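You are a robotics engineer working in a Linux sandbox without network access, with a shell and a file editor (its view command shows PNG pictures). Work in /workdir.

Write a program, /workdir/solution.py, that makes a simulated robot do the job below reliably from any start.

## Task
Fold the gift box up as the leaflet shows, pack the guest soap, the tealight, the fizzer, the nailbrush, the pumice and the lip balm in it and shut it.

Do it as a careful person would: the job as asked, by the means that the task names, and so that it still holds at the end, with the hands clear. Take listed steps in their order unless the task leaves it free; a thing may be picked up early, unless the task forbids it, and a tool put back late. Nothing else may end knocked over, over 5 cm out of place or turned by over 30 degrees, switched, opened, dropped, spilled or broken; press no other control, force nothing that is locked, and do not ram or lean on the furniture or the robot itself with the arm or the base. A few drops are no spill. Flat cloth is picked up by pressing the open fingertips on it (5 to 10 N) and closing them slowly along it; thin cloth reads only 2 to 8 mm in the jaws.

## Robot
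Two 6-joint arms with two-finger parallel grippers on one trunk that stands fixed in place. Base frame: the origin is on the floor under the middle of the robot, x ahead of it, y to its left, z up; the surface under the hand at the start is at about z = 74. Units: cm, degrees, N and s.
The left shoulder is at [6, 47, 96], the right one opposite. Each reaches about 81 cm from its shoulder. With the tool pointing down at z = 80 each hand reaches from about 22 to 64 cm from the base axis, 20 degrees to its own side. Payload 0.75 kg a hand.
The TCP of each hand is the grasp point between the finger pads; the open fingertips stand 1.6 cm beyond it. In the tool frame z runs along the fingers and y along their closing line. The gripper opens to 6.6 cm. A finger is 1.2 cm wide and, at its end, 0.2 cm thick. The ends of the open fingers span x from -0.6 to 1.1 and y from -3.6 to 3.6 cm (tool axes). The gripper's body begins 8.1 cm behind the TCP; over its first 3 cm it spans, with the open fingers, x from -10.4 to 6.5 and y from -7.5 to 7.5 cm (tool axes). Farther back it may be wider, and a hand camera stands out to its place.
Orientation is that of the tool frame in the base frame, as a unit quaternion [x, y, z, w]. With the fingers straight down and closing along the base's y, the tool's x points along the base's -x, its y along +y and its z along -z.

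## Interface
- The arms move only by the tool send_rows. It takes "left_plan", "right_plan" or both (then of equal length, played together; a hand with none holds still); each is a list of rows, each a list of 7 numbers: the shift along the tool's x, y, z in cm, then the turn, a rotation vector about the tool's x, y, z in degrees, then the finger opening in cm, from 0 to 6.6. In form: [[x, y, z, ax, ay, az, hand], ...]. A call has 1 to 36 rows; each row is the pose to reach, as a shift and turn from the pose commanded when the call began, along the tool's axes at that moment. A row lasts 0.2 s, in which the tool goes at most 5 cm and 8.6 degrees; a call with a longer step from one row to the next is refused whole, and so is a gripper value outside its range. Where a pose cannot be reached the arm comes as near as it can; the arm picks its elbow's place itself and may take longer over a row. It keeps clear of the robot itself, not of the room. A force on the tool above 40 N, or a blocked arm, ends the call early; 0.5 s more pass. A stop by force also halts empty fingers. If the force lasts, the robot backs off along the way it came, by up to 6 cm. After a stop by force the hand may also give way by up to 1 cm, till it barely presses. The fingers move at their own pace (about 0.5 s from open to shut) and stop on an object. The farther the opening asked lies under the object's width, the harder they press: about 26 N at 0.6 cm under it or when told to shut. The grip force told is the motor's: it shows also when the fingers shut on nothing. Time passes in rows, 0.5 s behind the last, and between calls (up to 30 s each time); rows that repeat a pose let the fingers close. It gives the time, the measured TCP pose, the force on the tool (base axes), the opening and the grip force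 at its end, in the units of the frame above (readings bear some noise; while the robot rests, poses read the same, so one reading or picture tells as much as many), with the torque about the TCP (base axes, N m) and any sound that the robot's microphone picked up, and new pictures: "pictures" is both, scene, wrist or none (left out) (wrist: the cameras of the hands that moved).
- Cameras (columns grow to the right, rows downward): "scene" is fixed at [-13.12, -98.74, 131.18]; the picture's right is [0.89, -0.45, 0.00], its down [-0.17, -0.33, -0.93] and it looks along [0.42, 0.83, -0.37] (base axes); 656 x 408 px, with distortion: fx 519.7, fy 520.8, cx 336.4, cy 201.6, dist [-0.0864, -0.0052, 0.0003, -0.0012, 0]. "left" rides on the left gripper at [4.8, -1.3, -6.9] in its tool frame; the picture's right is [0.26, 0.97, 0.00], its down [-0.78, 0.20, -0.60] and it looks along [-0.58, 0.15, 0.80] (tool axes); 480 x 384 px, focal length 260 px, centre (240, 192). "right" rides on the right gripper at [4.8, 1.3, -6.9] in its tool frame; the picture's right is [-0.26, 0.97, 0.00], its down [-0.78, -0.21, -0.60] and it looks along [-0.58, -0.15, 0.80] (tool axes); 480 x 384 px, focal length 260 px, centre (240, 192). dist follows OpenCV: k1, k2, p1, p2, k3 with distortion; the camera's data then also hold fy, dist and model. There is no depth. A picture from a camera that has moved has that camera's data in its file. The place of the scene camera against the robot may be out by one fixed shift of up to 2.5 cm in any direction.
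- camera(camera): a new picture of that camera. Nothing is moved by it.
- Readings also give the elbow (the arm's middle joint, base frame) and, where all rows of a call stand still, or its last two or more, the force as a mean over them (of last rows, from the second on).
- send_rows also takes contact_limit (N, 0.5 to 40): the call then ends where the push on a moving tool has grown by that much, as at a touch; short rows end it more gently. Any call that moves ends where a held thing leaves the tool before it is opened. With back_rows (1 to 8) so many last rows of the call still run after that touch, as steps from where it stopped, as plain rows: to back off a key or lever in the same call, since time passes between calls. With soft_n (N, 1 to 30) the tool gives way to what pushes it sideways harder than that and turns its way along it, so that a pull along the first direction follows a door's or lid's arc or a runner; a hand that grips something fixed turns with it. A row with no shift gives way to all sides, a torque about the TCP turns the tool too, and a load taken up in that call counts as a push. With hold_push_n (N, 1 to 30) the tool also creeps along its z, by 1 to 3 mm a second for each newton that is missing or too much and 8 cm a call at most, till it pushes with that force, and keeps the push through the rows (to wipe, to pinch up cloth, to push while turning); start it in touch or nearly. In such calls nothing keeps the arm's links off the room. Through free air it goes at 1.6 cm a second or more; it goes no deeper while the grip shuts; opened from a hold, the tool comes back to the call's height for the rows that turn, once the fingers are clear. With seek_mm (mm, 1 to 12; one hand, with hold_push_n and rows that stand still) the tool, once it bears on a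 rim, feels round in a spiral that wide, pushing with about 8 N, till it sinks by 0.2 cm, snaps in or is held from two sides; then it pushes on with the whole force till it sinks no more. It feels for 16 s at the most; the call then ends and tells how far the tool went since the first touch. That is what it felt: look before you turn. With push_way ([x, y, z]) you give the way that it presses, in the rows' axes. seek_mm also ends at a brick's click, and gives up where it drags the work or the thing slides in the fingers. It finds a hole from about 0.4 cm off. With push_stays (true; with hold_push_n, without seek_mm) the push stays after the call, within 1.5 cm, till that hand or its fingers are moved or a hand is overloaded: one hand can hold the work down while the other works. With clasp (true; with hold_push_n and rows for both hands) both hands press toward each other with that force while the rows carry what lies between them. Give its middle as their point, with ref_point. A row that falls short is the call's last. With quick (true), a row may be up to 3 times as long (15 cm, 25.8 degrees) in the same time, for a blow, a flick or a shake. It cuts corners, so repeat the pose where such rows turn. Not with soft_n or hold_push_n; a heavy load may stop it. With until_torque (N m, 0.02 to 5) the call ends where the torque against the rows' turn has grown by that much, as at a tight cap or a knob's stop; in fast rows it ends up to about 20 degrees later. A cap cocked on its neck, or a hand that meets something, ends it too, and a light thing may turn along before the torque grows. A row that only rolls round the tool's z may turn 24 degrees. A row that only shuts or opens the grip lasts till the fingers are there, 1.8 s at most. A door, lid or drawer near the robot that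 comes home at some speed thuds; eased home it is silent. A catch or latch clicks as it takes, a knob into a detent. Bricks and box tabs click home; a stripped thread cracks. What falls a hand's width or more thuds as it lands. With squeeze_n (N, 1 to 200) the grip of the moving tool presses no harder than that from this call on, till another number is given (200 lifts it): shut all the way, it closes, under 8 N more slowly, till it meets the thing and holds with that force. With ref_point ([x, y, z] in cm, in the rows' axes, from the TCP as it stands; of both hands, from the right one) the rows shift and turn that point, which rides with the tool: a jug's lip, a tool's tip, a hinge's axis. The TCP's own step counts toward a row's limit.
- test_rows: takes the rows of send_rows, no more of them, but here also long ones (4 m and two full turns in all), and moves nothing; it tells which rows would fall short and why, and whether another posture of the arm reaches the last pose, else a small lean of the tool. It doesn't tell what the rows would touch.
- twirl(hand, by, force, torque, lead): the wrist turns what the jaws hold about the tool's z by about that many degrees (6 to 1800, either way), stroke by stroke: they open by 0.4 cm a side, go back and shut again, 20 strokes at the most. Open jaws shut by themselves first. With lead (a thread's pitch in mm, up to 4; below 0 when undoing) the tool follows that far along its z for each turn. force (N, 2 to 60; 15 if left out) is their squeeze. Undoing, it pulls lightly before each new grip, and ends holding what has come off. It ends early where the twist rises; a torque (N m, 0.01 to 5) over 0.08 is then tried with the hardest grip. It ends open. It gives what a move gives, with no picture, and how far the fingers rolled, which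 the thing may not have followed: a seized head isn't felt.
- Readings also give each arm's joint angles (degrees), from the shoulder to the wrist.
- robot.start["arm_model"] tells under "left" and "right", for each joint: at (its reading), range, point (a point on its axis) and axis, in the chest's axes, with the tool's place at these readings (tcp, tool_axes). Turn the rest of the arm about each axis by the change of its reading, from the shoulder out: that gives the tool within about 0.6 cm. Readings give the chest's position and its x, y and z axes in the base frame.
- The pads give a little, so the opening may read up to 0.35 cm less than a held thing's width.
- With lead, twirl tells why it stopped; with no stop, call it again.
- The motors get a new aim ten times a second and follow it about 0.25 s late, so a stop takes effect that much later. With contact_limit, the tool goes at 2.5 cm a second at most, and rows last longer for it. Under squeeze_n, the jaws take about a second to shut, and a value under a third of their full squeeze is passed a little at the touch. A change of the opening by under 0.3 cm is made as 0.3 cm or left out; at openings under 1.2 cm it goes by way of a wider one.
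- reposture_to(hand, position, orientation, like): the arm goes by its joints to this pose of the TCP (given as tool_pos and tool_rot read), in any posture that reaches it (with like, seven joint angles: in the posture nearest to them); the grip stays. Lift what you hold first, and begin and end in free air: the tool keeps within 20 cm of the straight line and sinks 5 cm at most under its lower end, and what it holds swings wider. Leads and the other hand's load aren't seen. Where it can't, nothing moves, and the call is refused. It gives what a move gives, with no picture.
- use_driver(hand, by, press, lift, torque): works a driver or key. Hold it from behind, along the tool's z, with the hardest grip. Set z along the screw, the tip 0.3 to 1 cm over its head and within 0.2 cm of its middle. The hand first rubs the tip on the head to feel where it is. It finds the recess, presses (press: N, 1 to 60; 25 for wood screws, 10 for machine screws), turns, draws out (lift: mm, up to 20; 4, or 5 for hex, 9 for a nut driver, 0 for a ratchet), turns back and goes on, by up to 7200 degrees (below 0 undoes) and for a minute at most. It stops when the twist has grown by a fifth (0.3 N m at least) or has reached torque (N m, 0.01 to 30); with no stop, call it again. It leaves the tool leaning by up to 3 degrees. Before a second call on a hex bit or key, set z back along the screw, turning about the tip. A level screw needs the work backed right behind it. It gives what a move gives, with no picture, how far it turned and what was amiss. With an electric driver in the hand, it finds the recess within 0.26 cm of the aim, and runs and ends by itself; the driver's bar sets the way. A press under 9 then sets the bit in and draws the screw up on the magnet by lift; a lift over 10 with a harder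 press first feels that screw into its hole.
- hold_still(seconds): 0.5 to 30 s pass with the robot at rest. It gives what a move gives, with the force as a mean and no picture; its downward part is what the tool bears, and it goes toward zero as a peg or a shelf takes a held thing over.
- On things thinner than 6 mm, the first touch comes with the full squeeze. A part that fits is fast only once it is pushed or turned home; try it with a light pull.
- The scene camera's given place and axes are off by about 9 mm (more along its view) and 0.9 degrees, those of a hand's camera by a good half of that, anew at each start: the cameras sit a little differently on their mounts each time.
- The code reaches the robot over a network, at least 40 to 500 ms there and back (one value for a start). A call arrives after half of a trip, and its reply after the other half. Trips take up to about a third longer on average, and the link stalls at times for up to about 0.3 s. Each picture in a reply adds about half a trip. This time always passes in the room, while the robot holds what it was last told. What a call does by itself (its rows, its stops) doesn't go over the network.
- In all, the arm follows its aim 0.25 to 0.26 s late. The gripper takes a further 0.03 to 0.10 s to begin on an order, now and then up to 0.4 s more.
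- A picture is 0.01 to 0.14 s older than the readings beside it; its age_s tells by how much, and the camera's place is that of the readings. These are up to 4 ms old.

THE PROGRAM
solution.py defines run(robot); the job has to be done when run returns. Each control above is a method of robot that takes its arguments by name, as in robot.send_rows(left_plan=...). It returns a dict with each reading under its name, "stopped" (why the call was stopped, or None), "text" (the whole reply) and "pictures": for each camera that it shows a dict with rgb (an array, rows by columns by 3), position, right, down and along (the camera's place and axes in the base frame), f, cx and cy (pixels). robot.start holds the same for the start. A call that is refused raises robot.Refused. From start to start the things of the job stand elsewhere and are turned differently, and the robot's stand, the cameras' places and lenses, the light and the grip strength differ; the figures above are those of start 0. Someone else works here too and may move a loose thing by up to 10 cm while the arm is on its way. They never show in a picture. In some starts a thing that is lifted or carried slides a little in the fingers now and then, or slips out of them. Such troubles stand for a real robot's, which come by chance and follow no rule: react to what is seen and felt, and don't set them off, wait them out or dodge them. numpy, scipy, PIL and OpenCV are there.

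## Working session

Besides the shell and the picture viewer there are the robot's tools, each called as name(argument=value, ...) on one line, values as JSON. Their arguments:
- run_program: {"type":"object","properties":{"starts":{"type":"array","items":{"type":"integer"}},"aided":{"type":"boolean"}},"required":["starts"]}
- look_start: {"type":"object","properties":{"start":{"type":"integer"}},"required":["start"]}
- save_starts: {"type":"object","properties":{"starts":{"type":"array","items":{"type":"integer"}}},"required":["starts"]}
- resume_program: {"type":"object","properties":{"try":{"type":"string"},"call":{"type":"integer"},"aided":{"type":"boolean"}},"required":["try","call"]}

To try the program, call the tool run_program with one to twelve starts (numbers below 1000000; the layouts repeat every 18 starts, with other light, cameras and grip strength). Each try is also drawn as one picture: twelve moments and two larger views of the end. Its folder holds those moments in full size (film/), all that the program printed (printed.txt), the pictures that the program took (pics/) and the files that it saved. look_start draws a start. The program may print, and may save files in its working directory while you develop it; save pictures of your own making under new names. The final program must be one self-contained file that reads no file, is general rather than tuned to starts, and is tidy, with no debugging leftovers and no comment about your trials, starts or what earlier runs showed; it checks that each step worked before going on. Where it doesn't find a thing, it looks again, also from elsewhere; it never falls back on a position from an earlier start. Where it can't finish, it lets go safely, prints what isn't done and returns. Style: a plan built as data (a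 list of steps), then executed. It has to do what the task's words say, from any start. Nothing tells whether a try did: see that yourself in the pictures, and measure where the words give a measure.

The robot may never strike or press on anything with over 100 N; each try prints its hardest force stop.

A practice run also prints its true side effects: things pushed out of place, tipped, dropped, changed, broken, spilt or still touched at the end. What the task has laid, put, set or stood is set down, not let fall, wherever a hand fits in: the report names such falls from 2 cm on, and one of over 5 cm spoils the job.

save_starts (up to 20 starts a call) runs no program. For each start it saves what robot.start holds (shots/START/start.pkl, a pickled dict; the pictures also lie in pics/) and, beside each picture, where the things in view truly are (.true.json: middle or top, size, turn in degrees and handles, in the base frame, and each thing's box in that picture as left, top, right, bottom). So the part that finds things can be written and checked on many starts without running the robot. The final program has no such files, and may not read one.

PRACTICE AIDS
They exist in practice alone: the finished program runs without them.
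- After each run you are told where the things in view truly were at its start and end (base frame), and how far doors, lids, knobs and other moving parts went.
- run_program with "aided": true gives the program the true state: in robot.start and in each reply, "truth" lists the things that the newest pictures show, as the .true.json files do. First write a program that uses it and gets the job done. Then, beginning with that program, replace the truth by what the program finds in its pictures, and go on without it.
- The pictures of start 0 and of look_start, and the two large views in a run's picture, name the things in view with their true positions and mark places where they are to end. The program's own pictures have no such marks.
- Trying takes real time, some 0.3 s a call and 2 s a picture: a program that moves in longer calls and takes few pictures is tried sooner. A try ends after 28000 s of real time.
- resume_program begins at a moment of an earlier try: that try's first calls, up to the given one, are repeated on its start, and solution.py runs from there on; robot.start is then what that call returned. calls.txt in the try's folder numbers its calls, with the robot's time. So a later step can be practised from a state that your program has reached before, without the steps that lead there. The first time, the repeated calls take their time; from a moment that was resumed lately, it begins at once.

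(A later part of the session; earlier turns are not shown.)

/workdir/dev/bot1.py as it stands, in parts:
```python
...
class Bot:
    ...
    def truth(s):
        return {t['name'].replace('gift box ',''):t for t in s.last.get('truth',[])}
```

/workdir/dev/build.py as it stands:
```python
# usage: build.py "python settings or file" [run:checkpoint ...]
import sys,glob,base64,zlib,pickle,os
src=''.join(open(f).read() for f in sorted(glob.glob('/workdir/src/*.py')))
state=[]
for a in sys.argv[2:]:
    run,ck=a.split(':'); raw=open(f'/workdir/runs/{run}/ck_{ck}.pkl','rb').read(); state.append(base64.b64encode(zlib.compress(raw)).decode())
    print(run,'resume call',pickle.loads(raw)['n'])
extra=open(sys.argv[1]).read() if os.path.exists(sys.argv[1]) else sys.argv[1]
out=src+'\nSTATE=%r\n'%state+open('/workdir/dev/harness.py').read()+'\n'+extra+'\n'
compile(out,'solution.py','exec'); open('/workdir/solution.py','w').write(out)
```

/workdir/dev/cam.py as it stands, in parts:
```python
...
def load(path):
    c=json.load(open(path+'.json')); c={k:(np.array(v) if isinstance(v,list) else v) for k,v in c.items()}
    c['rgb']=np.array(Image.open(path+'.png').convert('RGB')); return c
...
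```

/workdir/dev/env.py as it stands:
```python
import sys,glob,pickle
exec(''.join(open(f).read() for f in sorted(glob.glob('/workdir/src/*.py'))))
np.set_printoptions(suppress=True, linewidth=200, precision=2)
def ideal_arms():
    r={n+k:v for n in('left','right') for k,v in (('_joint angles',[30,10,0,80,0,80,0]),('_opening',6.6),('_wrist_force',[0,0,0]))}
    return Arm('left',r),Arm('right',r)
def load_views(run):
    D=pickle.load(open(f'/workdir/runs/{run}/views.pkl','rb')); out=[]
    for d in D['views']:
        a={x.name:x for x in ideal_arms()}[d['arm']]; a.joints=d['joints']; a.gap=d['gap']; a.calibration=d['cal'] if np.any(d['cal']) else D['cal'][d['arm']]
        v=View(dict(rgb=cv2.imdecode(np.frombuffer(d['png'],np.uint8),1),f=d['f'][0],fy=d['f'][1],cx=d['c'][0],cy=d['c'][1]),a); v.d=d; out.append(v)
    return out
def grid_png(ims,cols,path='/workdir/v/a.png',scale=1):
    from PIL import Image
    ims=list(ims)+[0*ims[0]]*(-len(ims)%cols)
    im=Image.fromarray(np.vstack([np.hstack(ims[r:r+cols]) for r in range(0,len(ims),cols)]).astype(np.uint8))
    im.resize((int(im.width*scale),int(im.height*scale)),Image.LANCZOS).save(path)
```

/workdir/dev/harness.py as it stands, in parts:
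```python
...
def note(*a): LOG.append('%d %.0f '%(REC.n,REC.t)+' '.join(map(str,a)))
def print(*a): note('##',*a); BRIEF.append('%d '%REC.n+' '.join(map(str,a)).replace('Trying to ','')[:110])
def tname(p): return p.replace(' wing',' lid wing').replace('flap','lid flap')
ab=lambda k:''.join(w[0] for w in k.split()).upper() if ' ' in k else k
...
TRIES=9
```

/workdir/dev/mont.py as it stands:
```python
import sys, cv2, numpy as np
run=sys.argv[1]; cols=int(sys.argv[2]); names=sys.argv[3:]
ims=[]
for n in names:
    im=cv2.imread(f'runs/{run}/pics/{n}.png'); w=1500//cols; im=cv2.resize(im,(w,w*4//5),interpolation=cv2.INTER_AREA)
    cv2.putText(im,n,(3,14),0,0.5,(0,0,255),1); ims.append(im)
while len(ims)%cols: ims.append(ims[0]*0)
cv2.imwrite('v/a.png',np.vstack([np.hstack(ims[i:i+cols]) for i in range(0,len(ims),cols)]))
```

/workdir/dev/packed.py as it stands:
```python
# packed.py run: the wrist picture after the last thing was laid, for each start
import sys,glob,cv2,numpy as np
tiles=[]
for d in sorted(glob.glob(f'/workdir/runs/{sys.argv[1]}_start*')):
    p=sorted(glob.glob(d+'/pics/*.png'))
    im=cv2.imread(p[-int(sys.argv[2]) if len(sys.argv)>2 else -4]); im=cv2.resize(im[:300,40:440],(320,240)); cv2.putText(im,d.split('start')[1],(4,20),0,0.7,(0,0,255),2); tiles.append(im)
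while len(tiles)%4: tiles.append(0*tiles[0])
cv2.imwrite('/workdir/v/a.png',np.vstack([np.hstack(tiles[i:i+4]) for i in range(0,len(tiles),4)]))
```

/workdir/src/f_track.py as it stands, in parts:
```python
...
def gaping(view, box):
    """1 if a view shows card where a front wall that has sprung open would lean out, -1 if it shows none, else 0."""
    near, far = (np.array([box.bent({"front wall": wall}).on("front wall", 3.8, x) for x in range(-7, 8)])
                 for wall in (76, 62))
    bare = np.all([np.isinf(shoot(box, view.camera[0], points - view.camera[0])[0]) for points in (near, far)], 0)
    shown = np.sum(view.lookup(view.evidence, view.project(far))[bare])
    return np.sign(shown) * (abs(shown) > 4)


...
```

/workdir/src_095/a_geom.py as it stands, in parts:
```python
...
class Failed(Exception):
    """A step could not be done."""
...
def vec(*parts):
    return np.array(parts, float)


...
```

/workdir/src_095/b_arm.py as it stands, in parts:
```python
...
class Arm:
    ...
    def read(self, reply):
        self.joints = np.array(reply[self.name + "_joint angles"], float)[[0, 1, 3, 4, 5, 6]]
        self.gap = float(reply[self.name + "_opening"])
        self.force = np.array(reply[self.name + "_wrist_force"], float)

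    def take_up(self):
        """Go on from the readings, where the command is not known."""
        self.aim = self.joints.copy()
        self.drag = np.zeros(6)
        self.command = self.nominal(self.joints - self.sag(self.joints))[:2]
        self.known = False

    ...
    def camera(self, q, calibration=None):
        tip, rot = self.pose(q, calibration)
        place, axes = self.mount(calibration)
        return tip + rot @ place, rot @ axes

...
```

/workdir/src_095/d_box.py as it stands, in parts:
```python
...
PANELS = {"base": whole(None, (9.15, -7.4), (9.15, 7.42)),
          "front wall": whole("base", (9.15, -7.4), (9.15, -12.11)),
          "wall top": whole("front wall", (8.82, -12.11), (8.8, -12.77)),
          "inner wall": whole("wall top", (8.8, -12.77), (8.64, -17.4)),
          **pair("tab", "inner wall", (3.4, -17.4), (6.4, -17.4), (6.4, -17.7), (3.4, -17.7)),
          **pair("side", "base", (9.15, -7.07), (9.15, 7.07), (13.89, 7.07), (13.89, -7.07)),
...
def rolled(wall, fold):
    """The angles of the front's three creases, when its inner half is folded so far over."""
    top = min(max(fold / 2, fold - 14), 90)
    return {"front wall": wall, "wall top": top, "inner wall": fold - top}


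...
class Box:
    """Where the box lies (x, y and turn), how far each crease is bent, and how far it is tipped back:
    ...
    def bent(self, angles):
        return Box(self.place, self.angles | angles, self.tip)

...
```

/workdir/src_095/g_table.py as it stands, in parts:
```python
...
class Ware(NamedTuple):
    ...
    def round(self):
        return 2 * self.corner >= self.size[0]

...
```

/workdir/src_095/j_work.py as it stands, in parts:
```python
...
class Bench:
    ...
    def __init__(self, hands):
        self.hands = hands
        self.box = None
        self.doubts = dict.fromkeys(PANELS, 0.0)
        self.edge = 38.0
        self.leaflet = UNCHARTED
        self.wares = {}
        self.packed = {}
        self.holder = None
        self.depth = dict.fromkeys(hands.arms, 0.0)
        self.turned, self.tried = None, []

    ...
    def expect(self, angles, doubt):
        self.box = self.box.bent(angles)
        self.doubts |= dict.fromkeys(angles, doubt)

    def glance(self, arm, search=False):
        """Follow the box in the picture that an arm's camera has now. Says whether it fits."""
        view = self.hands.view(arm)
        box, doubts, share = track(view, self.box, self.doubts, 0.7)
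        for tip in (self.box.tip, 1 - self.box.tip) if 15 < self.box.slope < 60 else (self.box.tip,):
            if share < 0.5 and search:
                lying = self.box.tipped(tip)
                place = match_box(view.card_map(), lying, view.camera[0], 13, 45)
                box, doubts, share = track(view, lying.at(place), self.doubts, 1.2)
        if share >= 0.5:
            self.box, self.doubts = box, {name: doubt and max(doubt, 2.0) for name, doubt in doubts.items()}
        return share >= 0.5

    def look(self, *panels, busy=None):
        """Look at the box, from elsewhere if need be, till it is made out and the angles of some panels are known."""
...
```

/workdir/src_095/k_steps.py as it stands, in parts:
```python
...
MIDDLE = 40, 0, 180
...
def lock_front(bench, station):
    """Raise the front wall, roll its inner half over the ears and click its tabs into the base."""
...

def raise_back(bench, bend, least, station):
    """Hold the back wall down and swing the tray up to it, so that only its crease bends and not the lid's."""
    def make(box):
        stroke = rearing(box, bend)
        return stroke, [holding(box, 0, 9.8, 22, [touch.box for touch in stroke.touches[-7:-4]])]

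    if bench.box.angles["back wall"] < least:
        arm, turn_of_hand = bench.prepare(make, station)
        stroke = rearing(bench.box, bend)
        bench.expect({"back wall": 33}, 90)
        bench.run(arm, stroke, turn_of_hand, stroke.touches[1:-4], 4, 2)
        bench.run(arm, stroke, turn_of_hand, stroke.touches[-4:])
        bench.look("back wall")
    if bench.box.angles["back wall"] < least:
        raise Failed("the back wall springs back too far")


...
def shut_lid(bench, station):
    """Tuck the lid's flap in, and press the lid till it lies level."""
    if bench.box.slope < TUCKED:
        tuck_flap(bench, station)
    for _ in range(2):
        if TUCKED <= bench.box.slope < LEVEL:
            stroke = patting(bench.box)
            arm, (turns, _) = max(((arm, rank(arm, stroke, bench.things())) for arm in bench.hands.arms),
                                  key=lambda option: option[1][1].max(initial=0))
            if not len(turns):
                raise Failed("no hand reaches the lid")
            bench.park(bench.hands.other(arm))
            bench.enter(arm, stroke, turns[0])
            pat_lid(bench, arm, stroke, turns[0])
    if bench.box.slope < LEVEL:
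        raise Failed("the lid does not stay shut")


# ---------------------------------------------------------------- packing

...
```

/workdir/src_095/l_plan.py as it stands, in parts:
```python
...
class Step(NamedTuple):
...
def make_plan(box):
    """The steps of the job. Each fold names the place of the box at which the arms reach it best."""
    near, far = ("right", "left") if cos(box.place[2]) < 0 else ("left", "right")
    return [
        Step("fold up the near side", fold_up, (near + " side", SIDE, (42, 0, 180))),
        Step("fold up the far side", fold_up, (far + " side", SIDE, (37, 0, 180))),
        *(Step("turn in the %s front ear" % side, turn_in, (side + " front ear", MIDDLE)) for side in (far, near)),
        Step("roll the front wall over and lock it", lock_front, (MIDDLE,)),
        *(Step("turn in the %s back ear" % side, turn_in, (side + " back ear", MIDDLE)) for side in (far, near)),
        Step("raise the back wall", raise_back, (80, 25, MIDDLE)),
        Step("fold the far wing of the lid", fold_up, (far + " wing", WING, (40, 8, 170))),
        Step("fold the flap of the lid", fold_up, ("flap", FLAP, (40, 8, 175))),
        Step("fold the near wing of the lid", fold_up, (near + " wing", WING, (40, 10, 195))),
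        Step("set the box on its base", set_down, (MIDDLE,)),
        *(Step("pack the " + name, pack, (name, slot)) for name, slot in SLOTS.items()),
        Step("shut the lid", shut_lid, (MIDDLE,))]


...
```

```bash
cd /workdir; python - <<'E'
def ed(p,a,b):
    s=open(p).read(); assert s.count(a)==1,(p,a,s.count(a)); open(p,'w').write(s.replace(a,b))
ed('src/f_track.py','''    near, far = (np.array([box.bent''','''    box = box.bent(rolled(89, 179))
    near, far = (np.array([box.bent''')
ed('src/j_work.py','''        self.edge = 38.0
''','''        self.gaping = 0
        self.edge = 38.0
''')
ed('src/j_work.py','''for name, doubt in doubts.items()}
        return share >= 0.5''','''for name, doubt in doubts.items()}
            self.gaping = (gaping(view, box) or self.gaping) if self.hands.clicks else 0
        return share >= 0.5''')
ed('src/k_steps.py','''def raise_back(bench''','''def keep_front(bench, station):
    """Lock the front wall anew if the pictures show that it has sprung open since its tabs clicked."""
    if bench.gaping > 0:
        bench.expect(rolled(50, 70), 90)
        bench.look(*rolled(50, 70))
    if bench.gaping > 0 or not bench.hands.clicks:
        lock_front(bench, station)


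def raise_back(bench''')
ed('src/k_steps.py','''        raise Failed("the lid does not stay shut")
''','''        raise Failed("the lid does not stay shut")
    if bench.gaping > 0:
        raise Failed("the front wall has come open")
''')
ed('src/l_plan.py','''        *(Step("pack the "''','''        Step("keep the front wall locked", keep_front, (MIDDLE,)),
        *(Step("pack the "''')
E
python dev/build.py "make_plan=lambda b:[]"
```

```text
(no output)
```

run_program(starts=[179], aided=true)

```text
start 179: the program ran to its end; ended at 48 s after 19 calls; force stops 0; side effects: none; picture: runs/096_start179/film.png
truly, at the start (base frame, cm): gift box middle [41.2, 0.0, 74.1], turned 38.0 degrees; guest soap middle [30.8, 36.6, 74.9], turned 43.0 degrees; gift box inside top [41.1, 0.1, 74.3], turned 38.0 degrees; tealight middle [45.9, 26.1, 74.8], turned 11.0 degrees; fizzer middle [51.4, 34.4, 74.9], turned -141.0 degrees; nailbrush middle [38.4, -30.1, 74.9], turned 36.0 degrees; pumice middle [49.7, -46.2, 74.9], turned -162.0 degrees; lip balm middle [48.0, -29.7, 74.9], turned -10.0 degrees; gift box lid middle [29.5, 15.0, 74.1], turned to -0.0 degrees (shut 90.0, open 0.0); gift box back wall middle [35.2, 7.7, 74.1], turned to -0.0 degrees (shut 90.0, open 0.0); gift box right lid wing middle [37.6, 21.7, 74.1], turned to 0.0 degrees (shut 90.0, open 0.0); gift box right back ear middle [44.3, 14.7, 74.1], turned to 0.0 degrees (shut 90.0, open 0.0); gift box left lid wing middle [21.1, 8.8, 74.1], turned to 0.0 degrees (shut 90.0, open 0.0); gift box lid flap middle [24.1, 21.9, 74.1], turned to 0.0 degrees (shut 90.0, open 0.0); gift box left back ear middle [26.2, 0.6, 74.1], turned to 0.0 degrees (shut 90.0, open 0.0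); gift box left front ear middle [38.3, -15.0, 74.1], turned to -0.0 degrees (shut 90.0, open 0.0)
truly, at the end (base frame, cm): gift box middle [41.2, 0.0, 74.1], turned 38.0 degrees; guest soap middle [30.8, 36.6, 74.9], turned 43.0 degrees; gift box inside top [41.1, 0.1, 74.3], turned 38.0 degrees; tealight middle [45.9, 26.1, 74.8], turned 11.0 degrees; fizzer middle [51.4, 34.4, 74.9], turned -141.0 degrees; nailbrush middle [38.4, -30.1, 74.9], turned 36.0 degrees; pumice middle [49.7, -46.2, 74.9], turned -162.0 degrees; lip balm middle [48.0, -29.7, 74.9], turned -10.0 degrees; gift box right lid wing middle [37.6, 21.7, 74.1], turned to 0.0 degrees (shut 90.0, open 0.0); gift box left front ear middle [38.3, -15.0, 74.1], turned to -0.0 degrees (shut 90.0, open 0.0); gift box right back ear middle [44.3, 14.7, 74.1], turned to 0.0 degrees (shut 90.0, open 0.0); gift box lid flap middle [24.1, 21.9, 74.1], turned to 0.0 degrees (shut 90.0, open 0.0); gift box lid middle [29.5, 15.0, 74.1], turned to -0.0 degrees (shut 90.0, open 0.0); gift box inner wall middle [50.5, -11.9, 74.1], turned to 0.0 degrees (shut 90.0, open 0.0); gift box wall top middle [48.9, -9.9, 74.1], turned to -0.0 degrees (shut 90.0, open 0.0); gift box front wall middle [47.2, -7.7, 74.1], turned to -0.0 degrees (shut 90.0, open 0.0)
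truly, parts that move: gift box lid turns from 90 (shut) to 0 (open) degrees: -0 at the start, -0 to -0 on the way, -0 at the end; gift box back wall turns from 90 (shut) to 0 (open) degrees: -0 at the start, -0 to -0 on the way, -0 at the end; gift box right lid wing turns from 90 (shut) to 0 (open) degrees: 0 at the start, 0 to 0 on the way, 0 at the end; gift box right back ear turns from 90 (shut) to 0 (open) degrees: 0 at the start, 0 to 0 on the way, 0 at the end; gift box left lid wing turns from 90 (shut) to 0 (open) degrees: 0 at the start, 0 to 0 on the way, 0 at the end; gift box lid flap turns from 90 (shut) to 0 (open) degrees: 0 at the start, 0 to 0 on the way, 0 at the end; gift box left back ear turns from 90 (shut) to 0 (open) degrees: 0 at the start, 0 to 0 on the way, 0 at the end; gift box left front ear turns from 90 (shut) to 0 (open) degrees: -0 at the start, -0 to -0 on the way, -0 at the end
reached step 0, call 19, t 48, real 64
```

```bash
cd /workdir; ls runs/096_start179/pics | grep png | tr '\n' ' '; python - <<'E'
import pickle
L=pickle.load(open('/workdir/runs/096_start179/log.pkl','rb')); print([(e['n'],e['pics']) for e in L if e['pics']])
E
awk '$1>=385 && $1<=430 {printf "%s:%s ", $1,$2}' runs/095_start179/calls.txt; python dev/mont.py 095_start179 5 447_left 450_right 451_right 452_left 454_right 455_right 456_left 465_right 467_left 473_left
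```

```text
000_left.png 000_right.png 000_scene.png 003_left.png 003_right.png 005_left.png 005_right.png 006_left.png 006_right.png 008_left.png 008_right.png 009_left.png 009_right.png 011_left.png 011_right.png 012_left.png 012_right.png 017_left.png 018_left.png 020_left.png 022_right.png 024_right.png 025_right.png [(3, ['right', 'left']), (4, ['right', 'left']), (5, ['right', 'left']), (6, ['right', 'left']), (7, ['right', 'left']), (8, ['right', 'left']), (9, ['right', 'left']), (12, ['left']), (13, ['left']), (14, ['left']), (16, ['right']), (17, ['right']), (18, ['right'])]
385:949.1 386:950.0 387:950.8 388:951.6 389:952.5 390:955.9 391:959.2 392:961.9 393:965.0 394:967.5 395:970.1 396:973.4 397:976.0 398:978.2 399:981.1 400:984.4 401:986.8 402:988.8 403:989.8 404:991.3 405:993.1 406:994.9 407:997.2 408:998.6 409:1001.2 410:1003.2 411:1005.6 412:1007.2 413:1009.4 414:1014.0 415:1015.7 416:1019.1 417:1022.2 418:1023.6 419:1025.5 420:1027.1 421:1032.0 422:1033.0 423:1035.3 424:1039.7 425:1041.3 426:1045.2 427:1048.3 428:1049.7 429:1051.5 430:1053.2 
```

View /workdir/v/a.png

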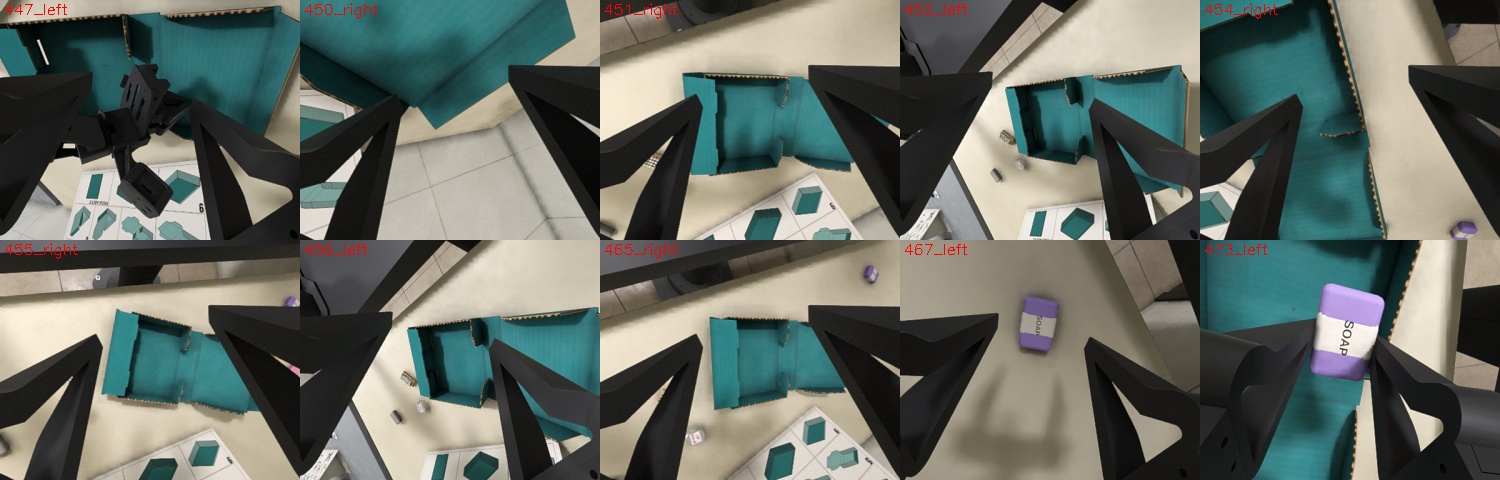

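```bash
cd /workdir; cat > dev/s_179.py <<'E'
_begin=begin
def begin(robot):
    b,st=_begin(robot); REC.n=401; st['index']=11
    for a in b.hands.arms: a.read(robot.start); a.take_up(); a.opening=a.gap; a.steady=False
    REC.camera(camera='scene'); REC.camera(camera='right'); REC.camera(camera='left')
    ang={p:REC.truth[tname(p)]['now'] for p in PANELS if 'now' in REC.truth.get(tname(p),{})}
    g=REC.truth.get('gift box') or REC.truth['inside']
    note('truth',g['centre'],g['yaw'],{ab(k):round(v) for k,v in ang.items()})
    guess={p:88 for p in PANELS if p.endswith(('side','front ear','wing'))}|{'left back ear':75,'right back ear':75,'back wall':33,'lid':0,'flap':65}
    b.box=Box(vec(*g['centre'][:2],g['yaw'])+OFF,b.box.angles|guess|ang|rolled(89,179),0); b.doubts={p:2.0 for p in PANELS}; b.doubts['base']=0.0
    b.hands.clicks=2
    b.look(); note('gaping',b.gaping)
    if not b.gaping: b.look('front wall'); note('gaping',b.gaping)
    return b,st
STEPS=3; TRIES=3
E
python dev/build.py dev/s_179.py 096_start179:0; python - <<'E'
import pickle
st=pickle.load(open('/workdir/runs/096_start179/ck_0.pkl','rb')); print(st['rest']['doubts'], st['rest'].keys())
v=pickle.load(open('/workdir/runs/096_start179/views.pkl','rb'))['views'][0]; print(list(v['truth']))
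E
```

```text
096_start179 resume call 19
{'base': 0.0, 'front wall': 0.0, 'wall top': 0.0, 'inner wall': 0.0, 'right tab': 0.0, 'left tab': 0.0, 'right side': 0.0, 'left side': 0.0, 'right front ear': 0.0, 'left front ear': 0.0, 'right back ear': 0.0, 'left back ear': 0.0, 'back wall': 0.0, 'lid': 0.0, 'right wing': 0.0, 'left wing': 0.0, 'flap': 0.0} dict_keys(['doubts', 'gaping', 'edge', 'leaflet', 'wares', 'packed', 'turned', 'tried'])
['gift box', 'guest soap', 'inside', 'tealight', 'fizzer', 'nailbrush', 'pumice', 'lip balm', 'lid', 'back wall', 'right lid wing', 'right back ear', 'left lid wing', 'lid flap', 'left back ear', 'left front ear', 'left side', 'front wall', 'wall top']
```

```bash
cd /workdir; sed -i "s/b.doubts={p:2.0 for p in PANELS}; b.doubts\['base'\]=0.0/b.doubts={p:2.0*(p!='base' and 'tab' not in p) for p in PANELS}/" dev/s_179.py; python dev/build.py dev/s_179.py 096_start179:0
```

```text
096_start179 resume call 19
```

resume_program(try="095_start179", call=401, aided=true)

```text
start 179: the program ran to its end; ended at 1133 s after 76 calls; force stops 0; side effects: none; picture: runs/097_start179/film.png
truly, at the start (base frame, cm): gift box middle [41.2, 0.0, 74.1], turned 38.0 degrees; guest soap middle [30.8, 36.6, 74.9], turned 43.0 degrees; gift box inside top [41.1, 0.1, 74.3], turned 38.0 degrees; tealight middle [45.9, 26.1, 74.8], turned 11.0 degrees; fizzer middle [51.4, 34.4, 74.9], turned -141.0 degrees; nailbrush middle [38.4, -30.1, 74.9], turned 36.0 degrees; pumice middle [49.7, -46.2, 74.9], turned -162.0 degrees; lip balm middle [48.0, -29.7, 74.9], turned -10.0 degrees; gift box lid middle [29.5, 15.0, 74.1], turned to -0.0 degrees (shut 90.0, open 0.0); gift box back wall middle [35.2, 7.7, 74.1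], turned to -0.0 degrees (shut 90.0, open 0.0); gift box right lid wing middle [37.6, 21.7, 74.1], turned to 0.0 degrees (shut 90.0, open 0.0); gift box right back ear middle [44.3, 14.7, 74.1], turned to 0.0 degrees (shut 90.0, open 0.0); gift box left lid wing middle [21.1, 8.8, 74.1], turned to 0.0 degrees (shut 90.0, open 0.0); gift box lid flap middle [24.1, 21.9, 74.1], turned to 0.0 degrees (shut 90.0, open 0.0); gift box left back ear middle [26.2, 0.6, 74.1], turned to 0.0 degrees (shut 90.0, open 0.0); gift box left front ear middle [38.3, -15.0, 74.1], turned to -0.0 degrees (shut 90.0, open 0.0)
truly, at the end (base frame, cm): gift box middle [39.4, -11.0, 74.1], turned -20.0 degrees; guest soap middle [36.0, -6.8, 75.2], turned 69.0 degrees; gift box inside top [39.4, -10.9, 74.3], turned -20.0 degrees; nailbrush middle [38.4, -30.1, 74.9], turned 36.0 degrees; pumice middle [49.7, -46.2, 74.9], turned -162.0 degrees; lip balm middle [48.0, -29.7, 74.9], turned -10.0 degrees; gift box lid flap middle [47.9, 12.4, 82.6], turned to 61.4 degrees (shut 90.0, open 0.0); gift box wall top middle [36.9, -17.7, 78.9], turned to 79.6 degrees (shut 90.0, open 0.0); gift box front wall middle [36.8, -18.0, 76.5], turned to 89.5 degrees (shut 90.0, open 0.0); gift box left lid wing middle [37.4, 8.7, 80.1], turned to 91.1 degrees (shut 90.0, open 0.0); gift box right side middle [48.0, -14.2, 76.5], turned to 88.8 degrees (shut 90.0, open 0.0); gift box lid middle [45.6, 6.1, 78.3], turned to -0.8 degrees (shut 90.0, open 0.0); gift box left side middle [30.7, -7.9, 76.5], turned to 89.3 degrees (shut 90.0, open 0.0); gift box right back ear middle [48.2, -6.2, 76.6], turned to 79.7 degrees (shut 90.0, open 0.0); gift box right lid wing middle [53.7, 2.8, 80.1], turned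 to 91.0 degrees (shut 90.0, open 0.0); leaflet middle [72.5, -16.8, 87.3], turned -85.0 degrees
truly, parts that move: gift box lid turns from 90 (shut) to 0 (open) degrees: -0 at the start, -1.1 to 0.6 on the way, -0.8 at the end; gift box back wall turns from 90 (shut) to 0 (open) degrees: -0 at the start, -0 to 79.5 on the way, 21.4 at the end; gift box right lid wing turns from 90 (shut) to 0 (open) degrees: 0 at the start, 0 to 172 on the way, 91 at the end; gift box right back ear turns from 90 (shut) to 0 (open) degrees: 0 at the start, -78.9 to 148.2 on the way, 79.7 at the end; gift box left lid wing turns from 90 (shut) to 0 (open) degrees: 0 at the start, 0 to 172 on the way, 91.1 at the end; gift box lid flap turns from 90 (shut) to 0 (open) degrees: 0 at the start, 0 to 116.4 on the way, 61.4 at the end; gift box left back ear turns from 90 (shut) to 0 (open) degrees: 0 at the start, -78.9 to 172 on the way, 89.6 at the end; gift box left front ear turns from 90 (shut) to 0 (open) degrees: -0 at the start, -78.9 to 157.7 on the way, 89.6 at the end
reached step 14, call 477, t 1133, real 285
```

```bash
cd /workdir; cp final_095.py solution.py; cut -c1-200 runs/097_start179/log.txt | head -70
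```

```text
404 987 truth [38.8, -10.7, 74.1] -21.0 {'FW': 52, 'WT': 54, 'IW': 61, 'RS': 87, 'LS': 90, 'RFE': 85, 'LFE': 87, 'LBE': 90, 'flap': 61}
406 990 glance r* #0 [np.float64(0.65)] BW=28~2 lid=-3~2 RW=92~2 err [ 0.  -0.2  0.4] | FW=52 IW=61 LBE=90 LS=90 RBE=77 RFE=85 RS=87 WT=54 BAD FW 90/52 WT 90/54 IW 89/61
406 990 gaping 1.0
406 990 == step 11 set the box on its base
406 990 == step 12 keep the front wall locked
407 992 glance r* #1 [np.float64(0.93)] FW=52~2 WT=88~4 IW=29~4 err [-0.  -0.2  0.2] |  BAD WT 88/54 IW 29/61
410 999 glance l #2 [np.float64(0.94)] WT=86~3 IW=28~3 err [-0.2 -0.2  0.3] | BW=24 LFE=87 BAD WT 86/54 IW 28/61
415 1009 glance r #3 [np.float64(1.0)]  err [ 0.1 -0.2  0.8] |  BAD WT 86/54 IW 28/61
415 1009 prepared right q [ 18.   9. 133.  70.  41. -21.] hold [  58.   61.   62.   14.   32. -148.]
422 1023    miss [-0.07 -0.1   0.06] F [ -4. -13.   6.]
423 1025 !! stopped in row 4 (right hand): the held thing left the tool; the commanded pose is now the []
453 1077 glance l #4 [np.float64(0.75)]  err [0.1 0.  0.2] | BW=21 FW=90 IW=103 LLW=91 LS=89 RBE=80 RFE=90 RS=89 WT=78 BAD WT 90/78 IW 90/103 BW 27/21
457 1085 !!  ['heard: click, click']
465 1102 glance r* #5 [np.float64(0.94)]  err [ 0.1 -0.3 -0.1] | IW=99 WT=80 BAD WT 90/80 IW 89/99
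465 1102 == step 13 pack the guest soap
467 1108 sight #6 guest soap True [30.6 36.8 45. ] [30.7 36.7 43.5]
470 1116 gap 3.46 of 3.5
472 1122 glance l #7 [np.float64(0.83)]  err [-0. -0. -0.] |  BAD WT 90/80 IW 89/99
473 1125 gap 3.46 of 3.5
476 1130 glance l #8 [np.float64(0.98)]  err [-0.  -0.1 -0.2] | lid=-1 BAD WT 90/80 IW 89/99
```

```bash
cd /workdir; cat src/*.py > final_098.py; python -m py_compile final_098.py && echo compiled; diff final_095.py final_098.py; grep -n -i -E "truth|debug|pickle|open\(|imwrite|np\.save|TODO|trial" final_098.py; tail -22 dev/dry.py | cut -c1-200; timeout 40 python dev/packed.py 095 3; ls -l v/a.png
```

```text
compiled
852a853,862
> def gaping(view, box):
>     """1 if a view shows card where a front wall that has sprung open would lean out, -1 if it shows none, else 0."""
>     box = box.bent(rolled(89, 179))
>     near, far = (np.array([box.bent({"front wall": wall}).on("front wall", 3.8, x) for x in range(-7, 8)])
>                  for wall in (76, 62))
>     bare = np.all([np.isinf(shoot(box, view.camera[0], points - view.camera[0])[0]) for points in (near, far)], 0)
>     shown = np.sum(view.lookup(view.evidence, view.project(far))[bare])
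>     return np.sign(shown) * (abs(shown) > 4)
> 
> 
1605a1616
>         self.gaping = 0
1727a1739
>             self.gaping = (gaping(view, box) or self.gaping) if self.hands.clicks else 0
2276a2289,2297
> def keep_front(bench, station):
>     """Lock the front wall anew if the pictures show that it has sprung open since its tabs clicked."""
>     if bench.gaping > 0:
>         bench.expect(rolled(50, 70), 90)
>         bench.look(*rolled(50, 70))
>     if bench.gaping > 0 or not bench.hands.clicks:
>         lock_front(bench, station)
> 
> 
2374a2396,2397
>     if bench.gaping > 0:
>         raise Failed("the front wall has come open")
2639a2663
>         Step("keep the front wall locked", keep_front, (MIDDLE,)),
    sh=b.shift
    def shift(p): out.append('->(%.0f,%.0f,%.0f)'%(p[0],p[1],p[2]%360)); sh(p)
    b.shift=shift
    st=b.settle
    def settle(w,l): st(w,l); out.append('%.2f'%w(b.box))
    b.settle=settle
    buf=io.StringIO()
    try:
        with contextlib.redirect_stdout(buf):
            for s in make_plan(b.box):
                n=s.arguments[0]; out.append('|'+(''.join(w[0] for w in n.split()) if isinstance(n,str) else s.what.split()[0]))
                f.item=WARES[n].size[1] if s.action is pack else 0
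                if s.action is raise_back and not os.environ.get('ALL'): out[:]=[]
                if s.action is pack and os.environ.get('SHORT'): break
                if not attempt(b,s,1):
                    out.append('FAIL '+buf.getvalue().strip().split(': ',1)[-1][-70:]); buf.truncate(0); buf.seek(0)
                    if s.action is not pack: break
    except Exception: out.append(traceback.format_exc()[-600:])
    return '%d (%.0f,%.0f,%.0f) e%.0f %s  T%.0f P%d cpu%.0f'%(k,*g['centre'][:2],g['yaw']%360,b.edge,' '.join(out).replace(' |','|'),f.rows*0.2,f.pics,time.time()-t0)
if __name__=='__main__':
    with Pool(2) as p:
        for r in p.imap(one,[int(a) for a in sys.argv[1:]] or range(18)): print(r,flush=True)
-rw-r--r-- 1 agent agent 1396462 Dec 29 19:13 v/a.png
```

View /workdir/v/a.png

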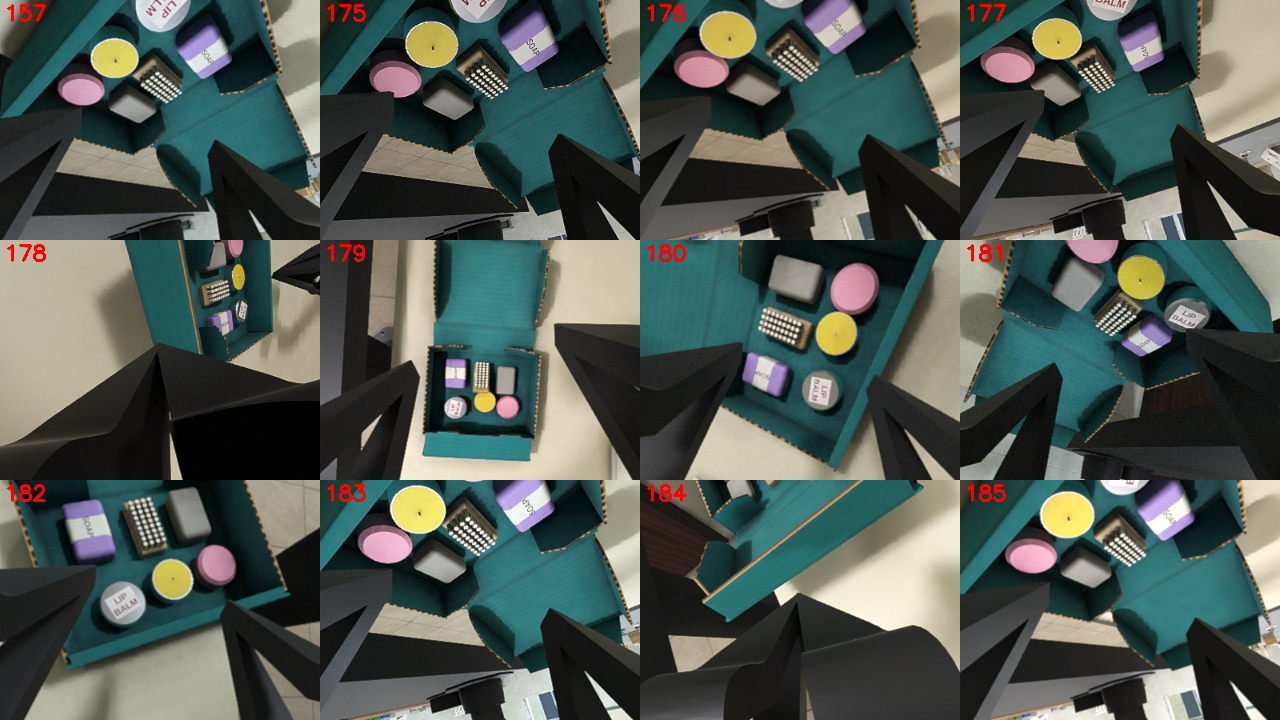

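```bash
cd /workdir; python dev/mont.py 095_start184 4 $(ls runs/095_start184/pics | grep png | sed 's/.png//' | tail -8); timeout 100 python dev/dry.py 0 1 | cut -c1-400
```

```text
0 (42,11,179) e26 0.76|lw 0.35|f 0.34|rw ->(40,10,200) 0.36|set 0.58 ->(40,10,200)|keep|gs 0.62|t 0.97|f 0.71|n ->(37,-8,180) 0.70|p fetch-15 0.75 0.61|lb ->(36,0,180) 0.48|shut 0.86  T915 P87 cpu27
1 (50,-15,14) e25 0.73|rw 0.45|f 0.26|lw ->(40,-12,340) 0.44|set 0.61 ->(40,-12,340)|keep|gs ->(37,0,0) 0.50|t 0.93|f 0.38|n 0.64|p 0.31|lb 0.68|shut 0.83  T881 P84 cpu34
```

View /workdir/v/a.png

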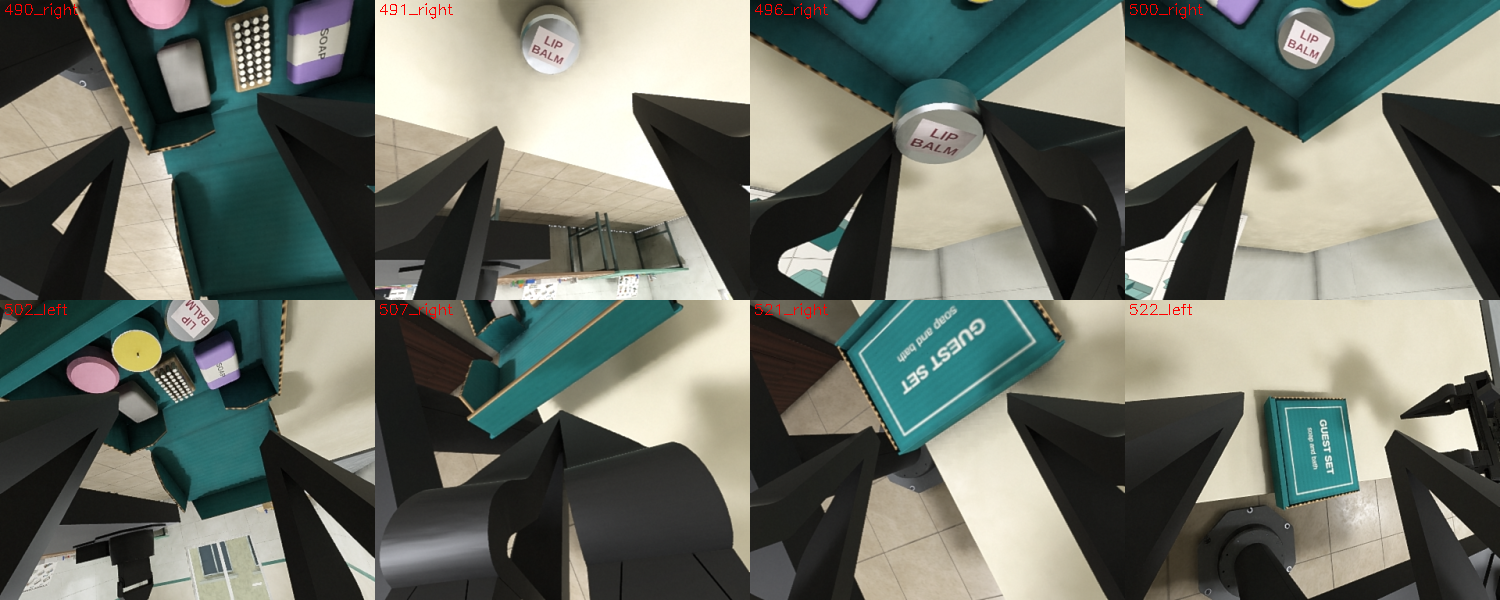

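```bash
cd /workdir; cp final_098.py solution.py; python -c "
import solution; print(callable(solution.run))"; cmp solution.py <(cat src/*.py) && echo same; grep -c -E "STATE=|REC\b|truth" solution.py; tail -12 solution.py
```

```text
True
same
0


def run(robot):
    bench = Bench(Hands(robot))
    if not attempt(bench, Step("find the box and the things", chart_table)):
        print("Nothing is done: the box was not found.")
        return
    plan = make_plan(bench.box)
    while plan and attempt(bench, plan[0]):
        plan.pop(0)
    attempt(bench, Step("take the hands clear", finish), 1)
    print("Not done: %s." % "; ".join(step.what for step in plan) if plan else "The box is folded, packed and shut.")
```

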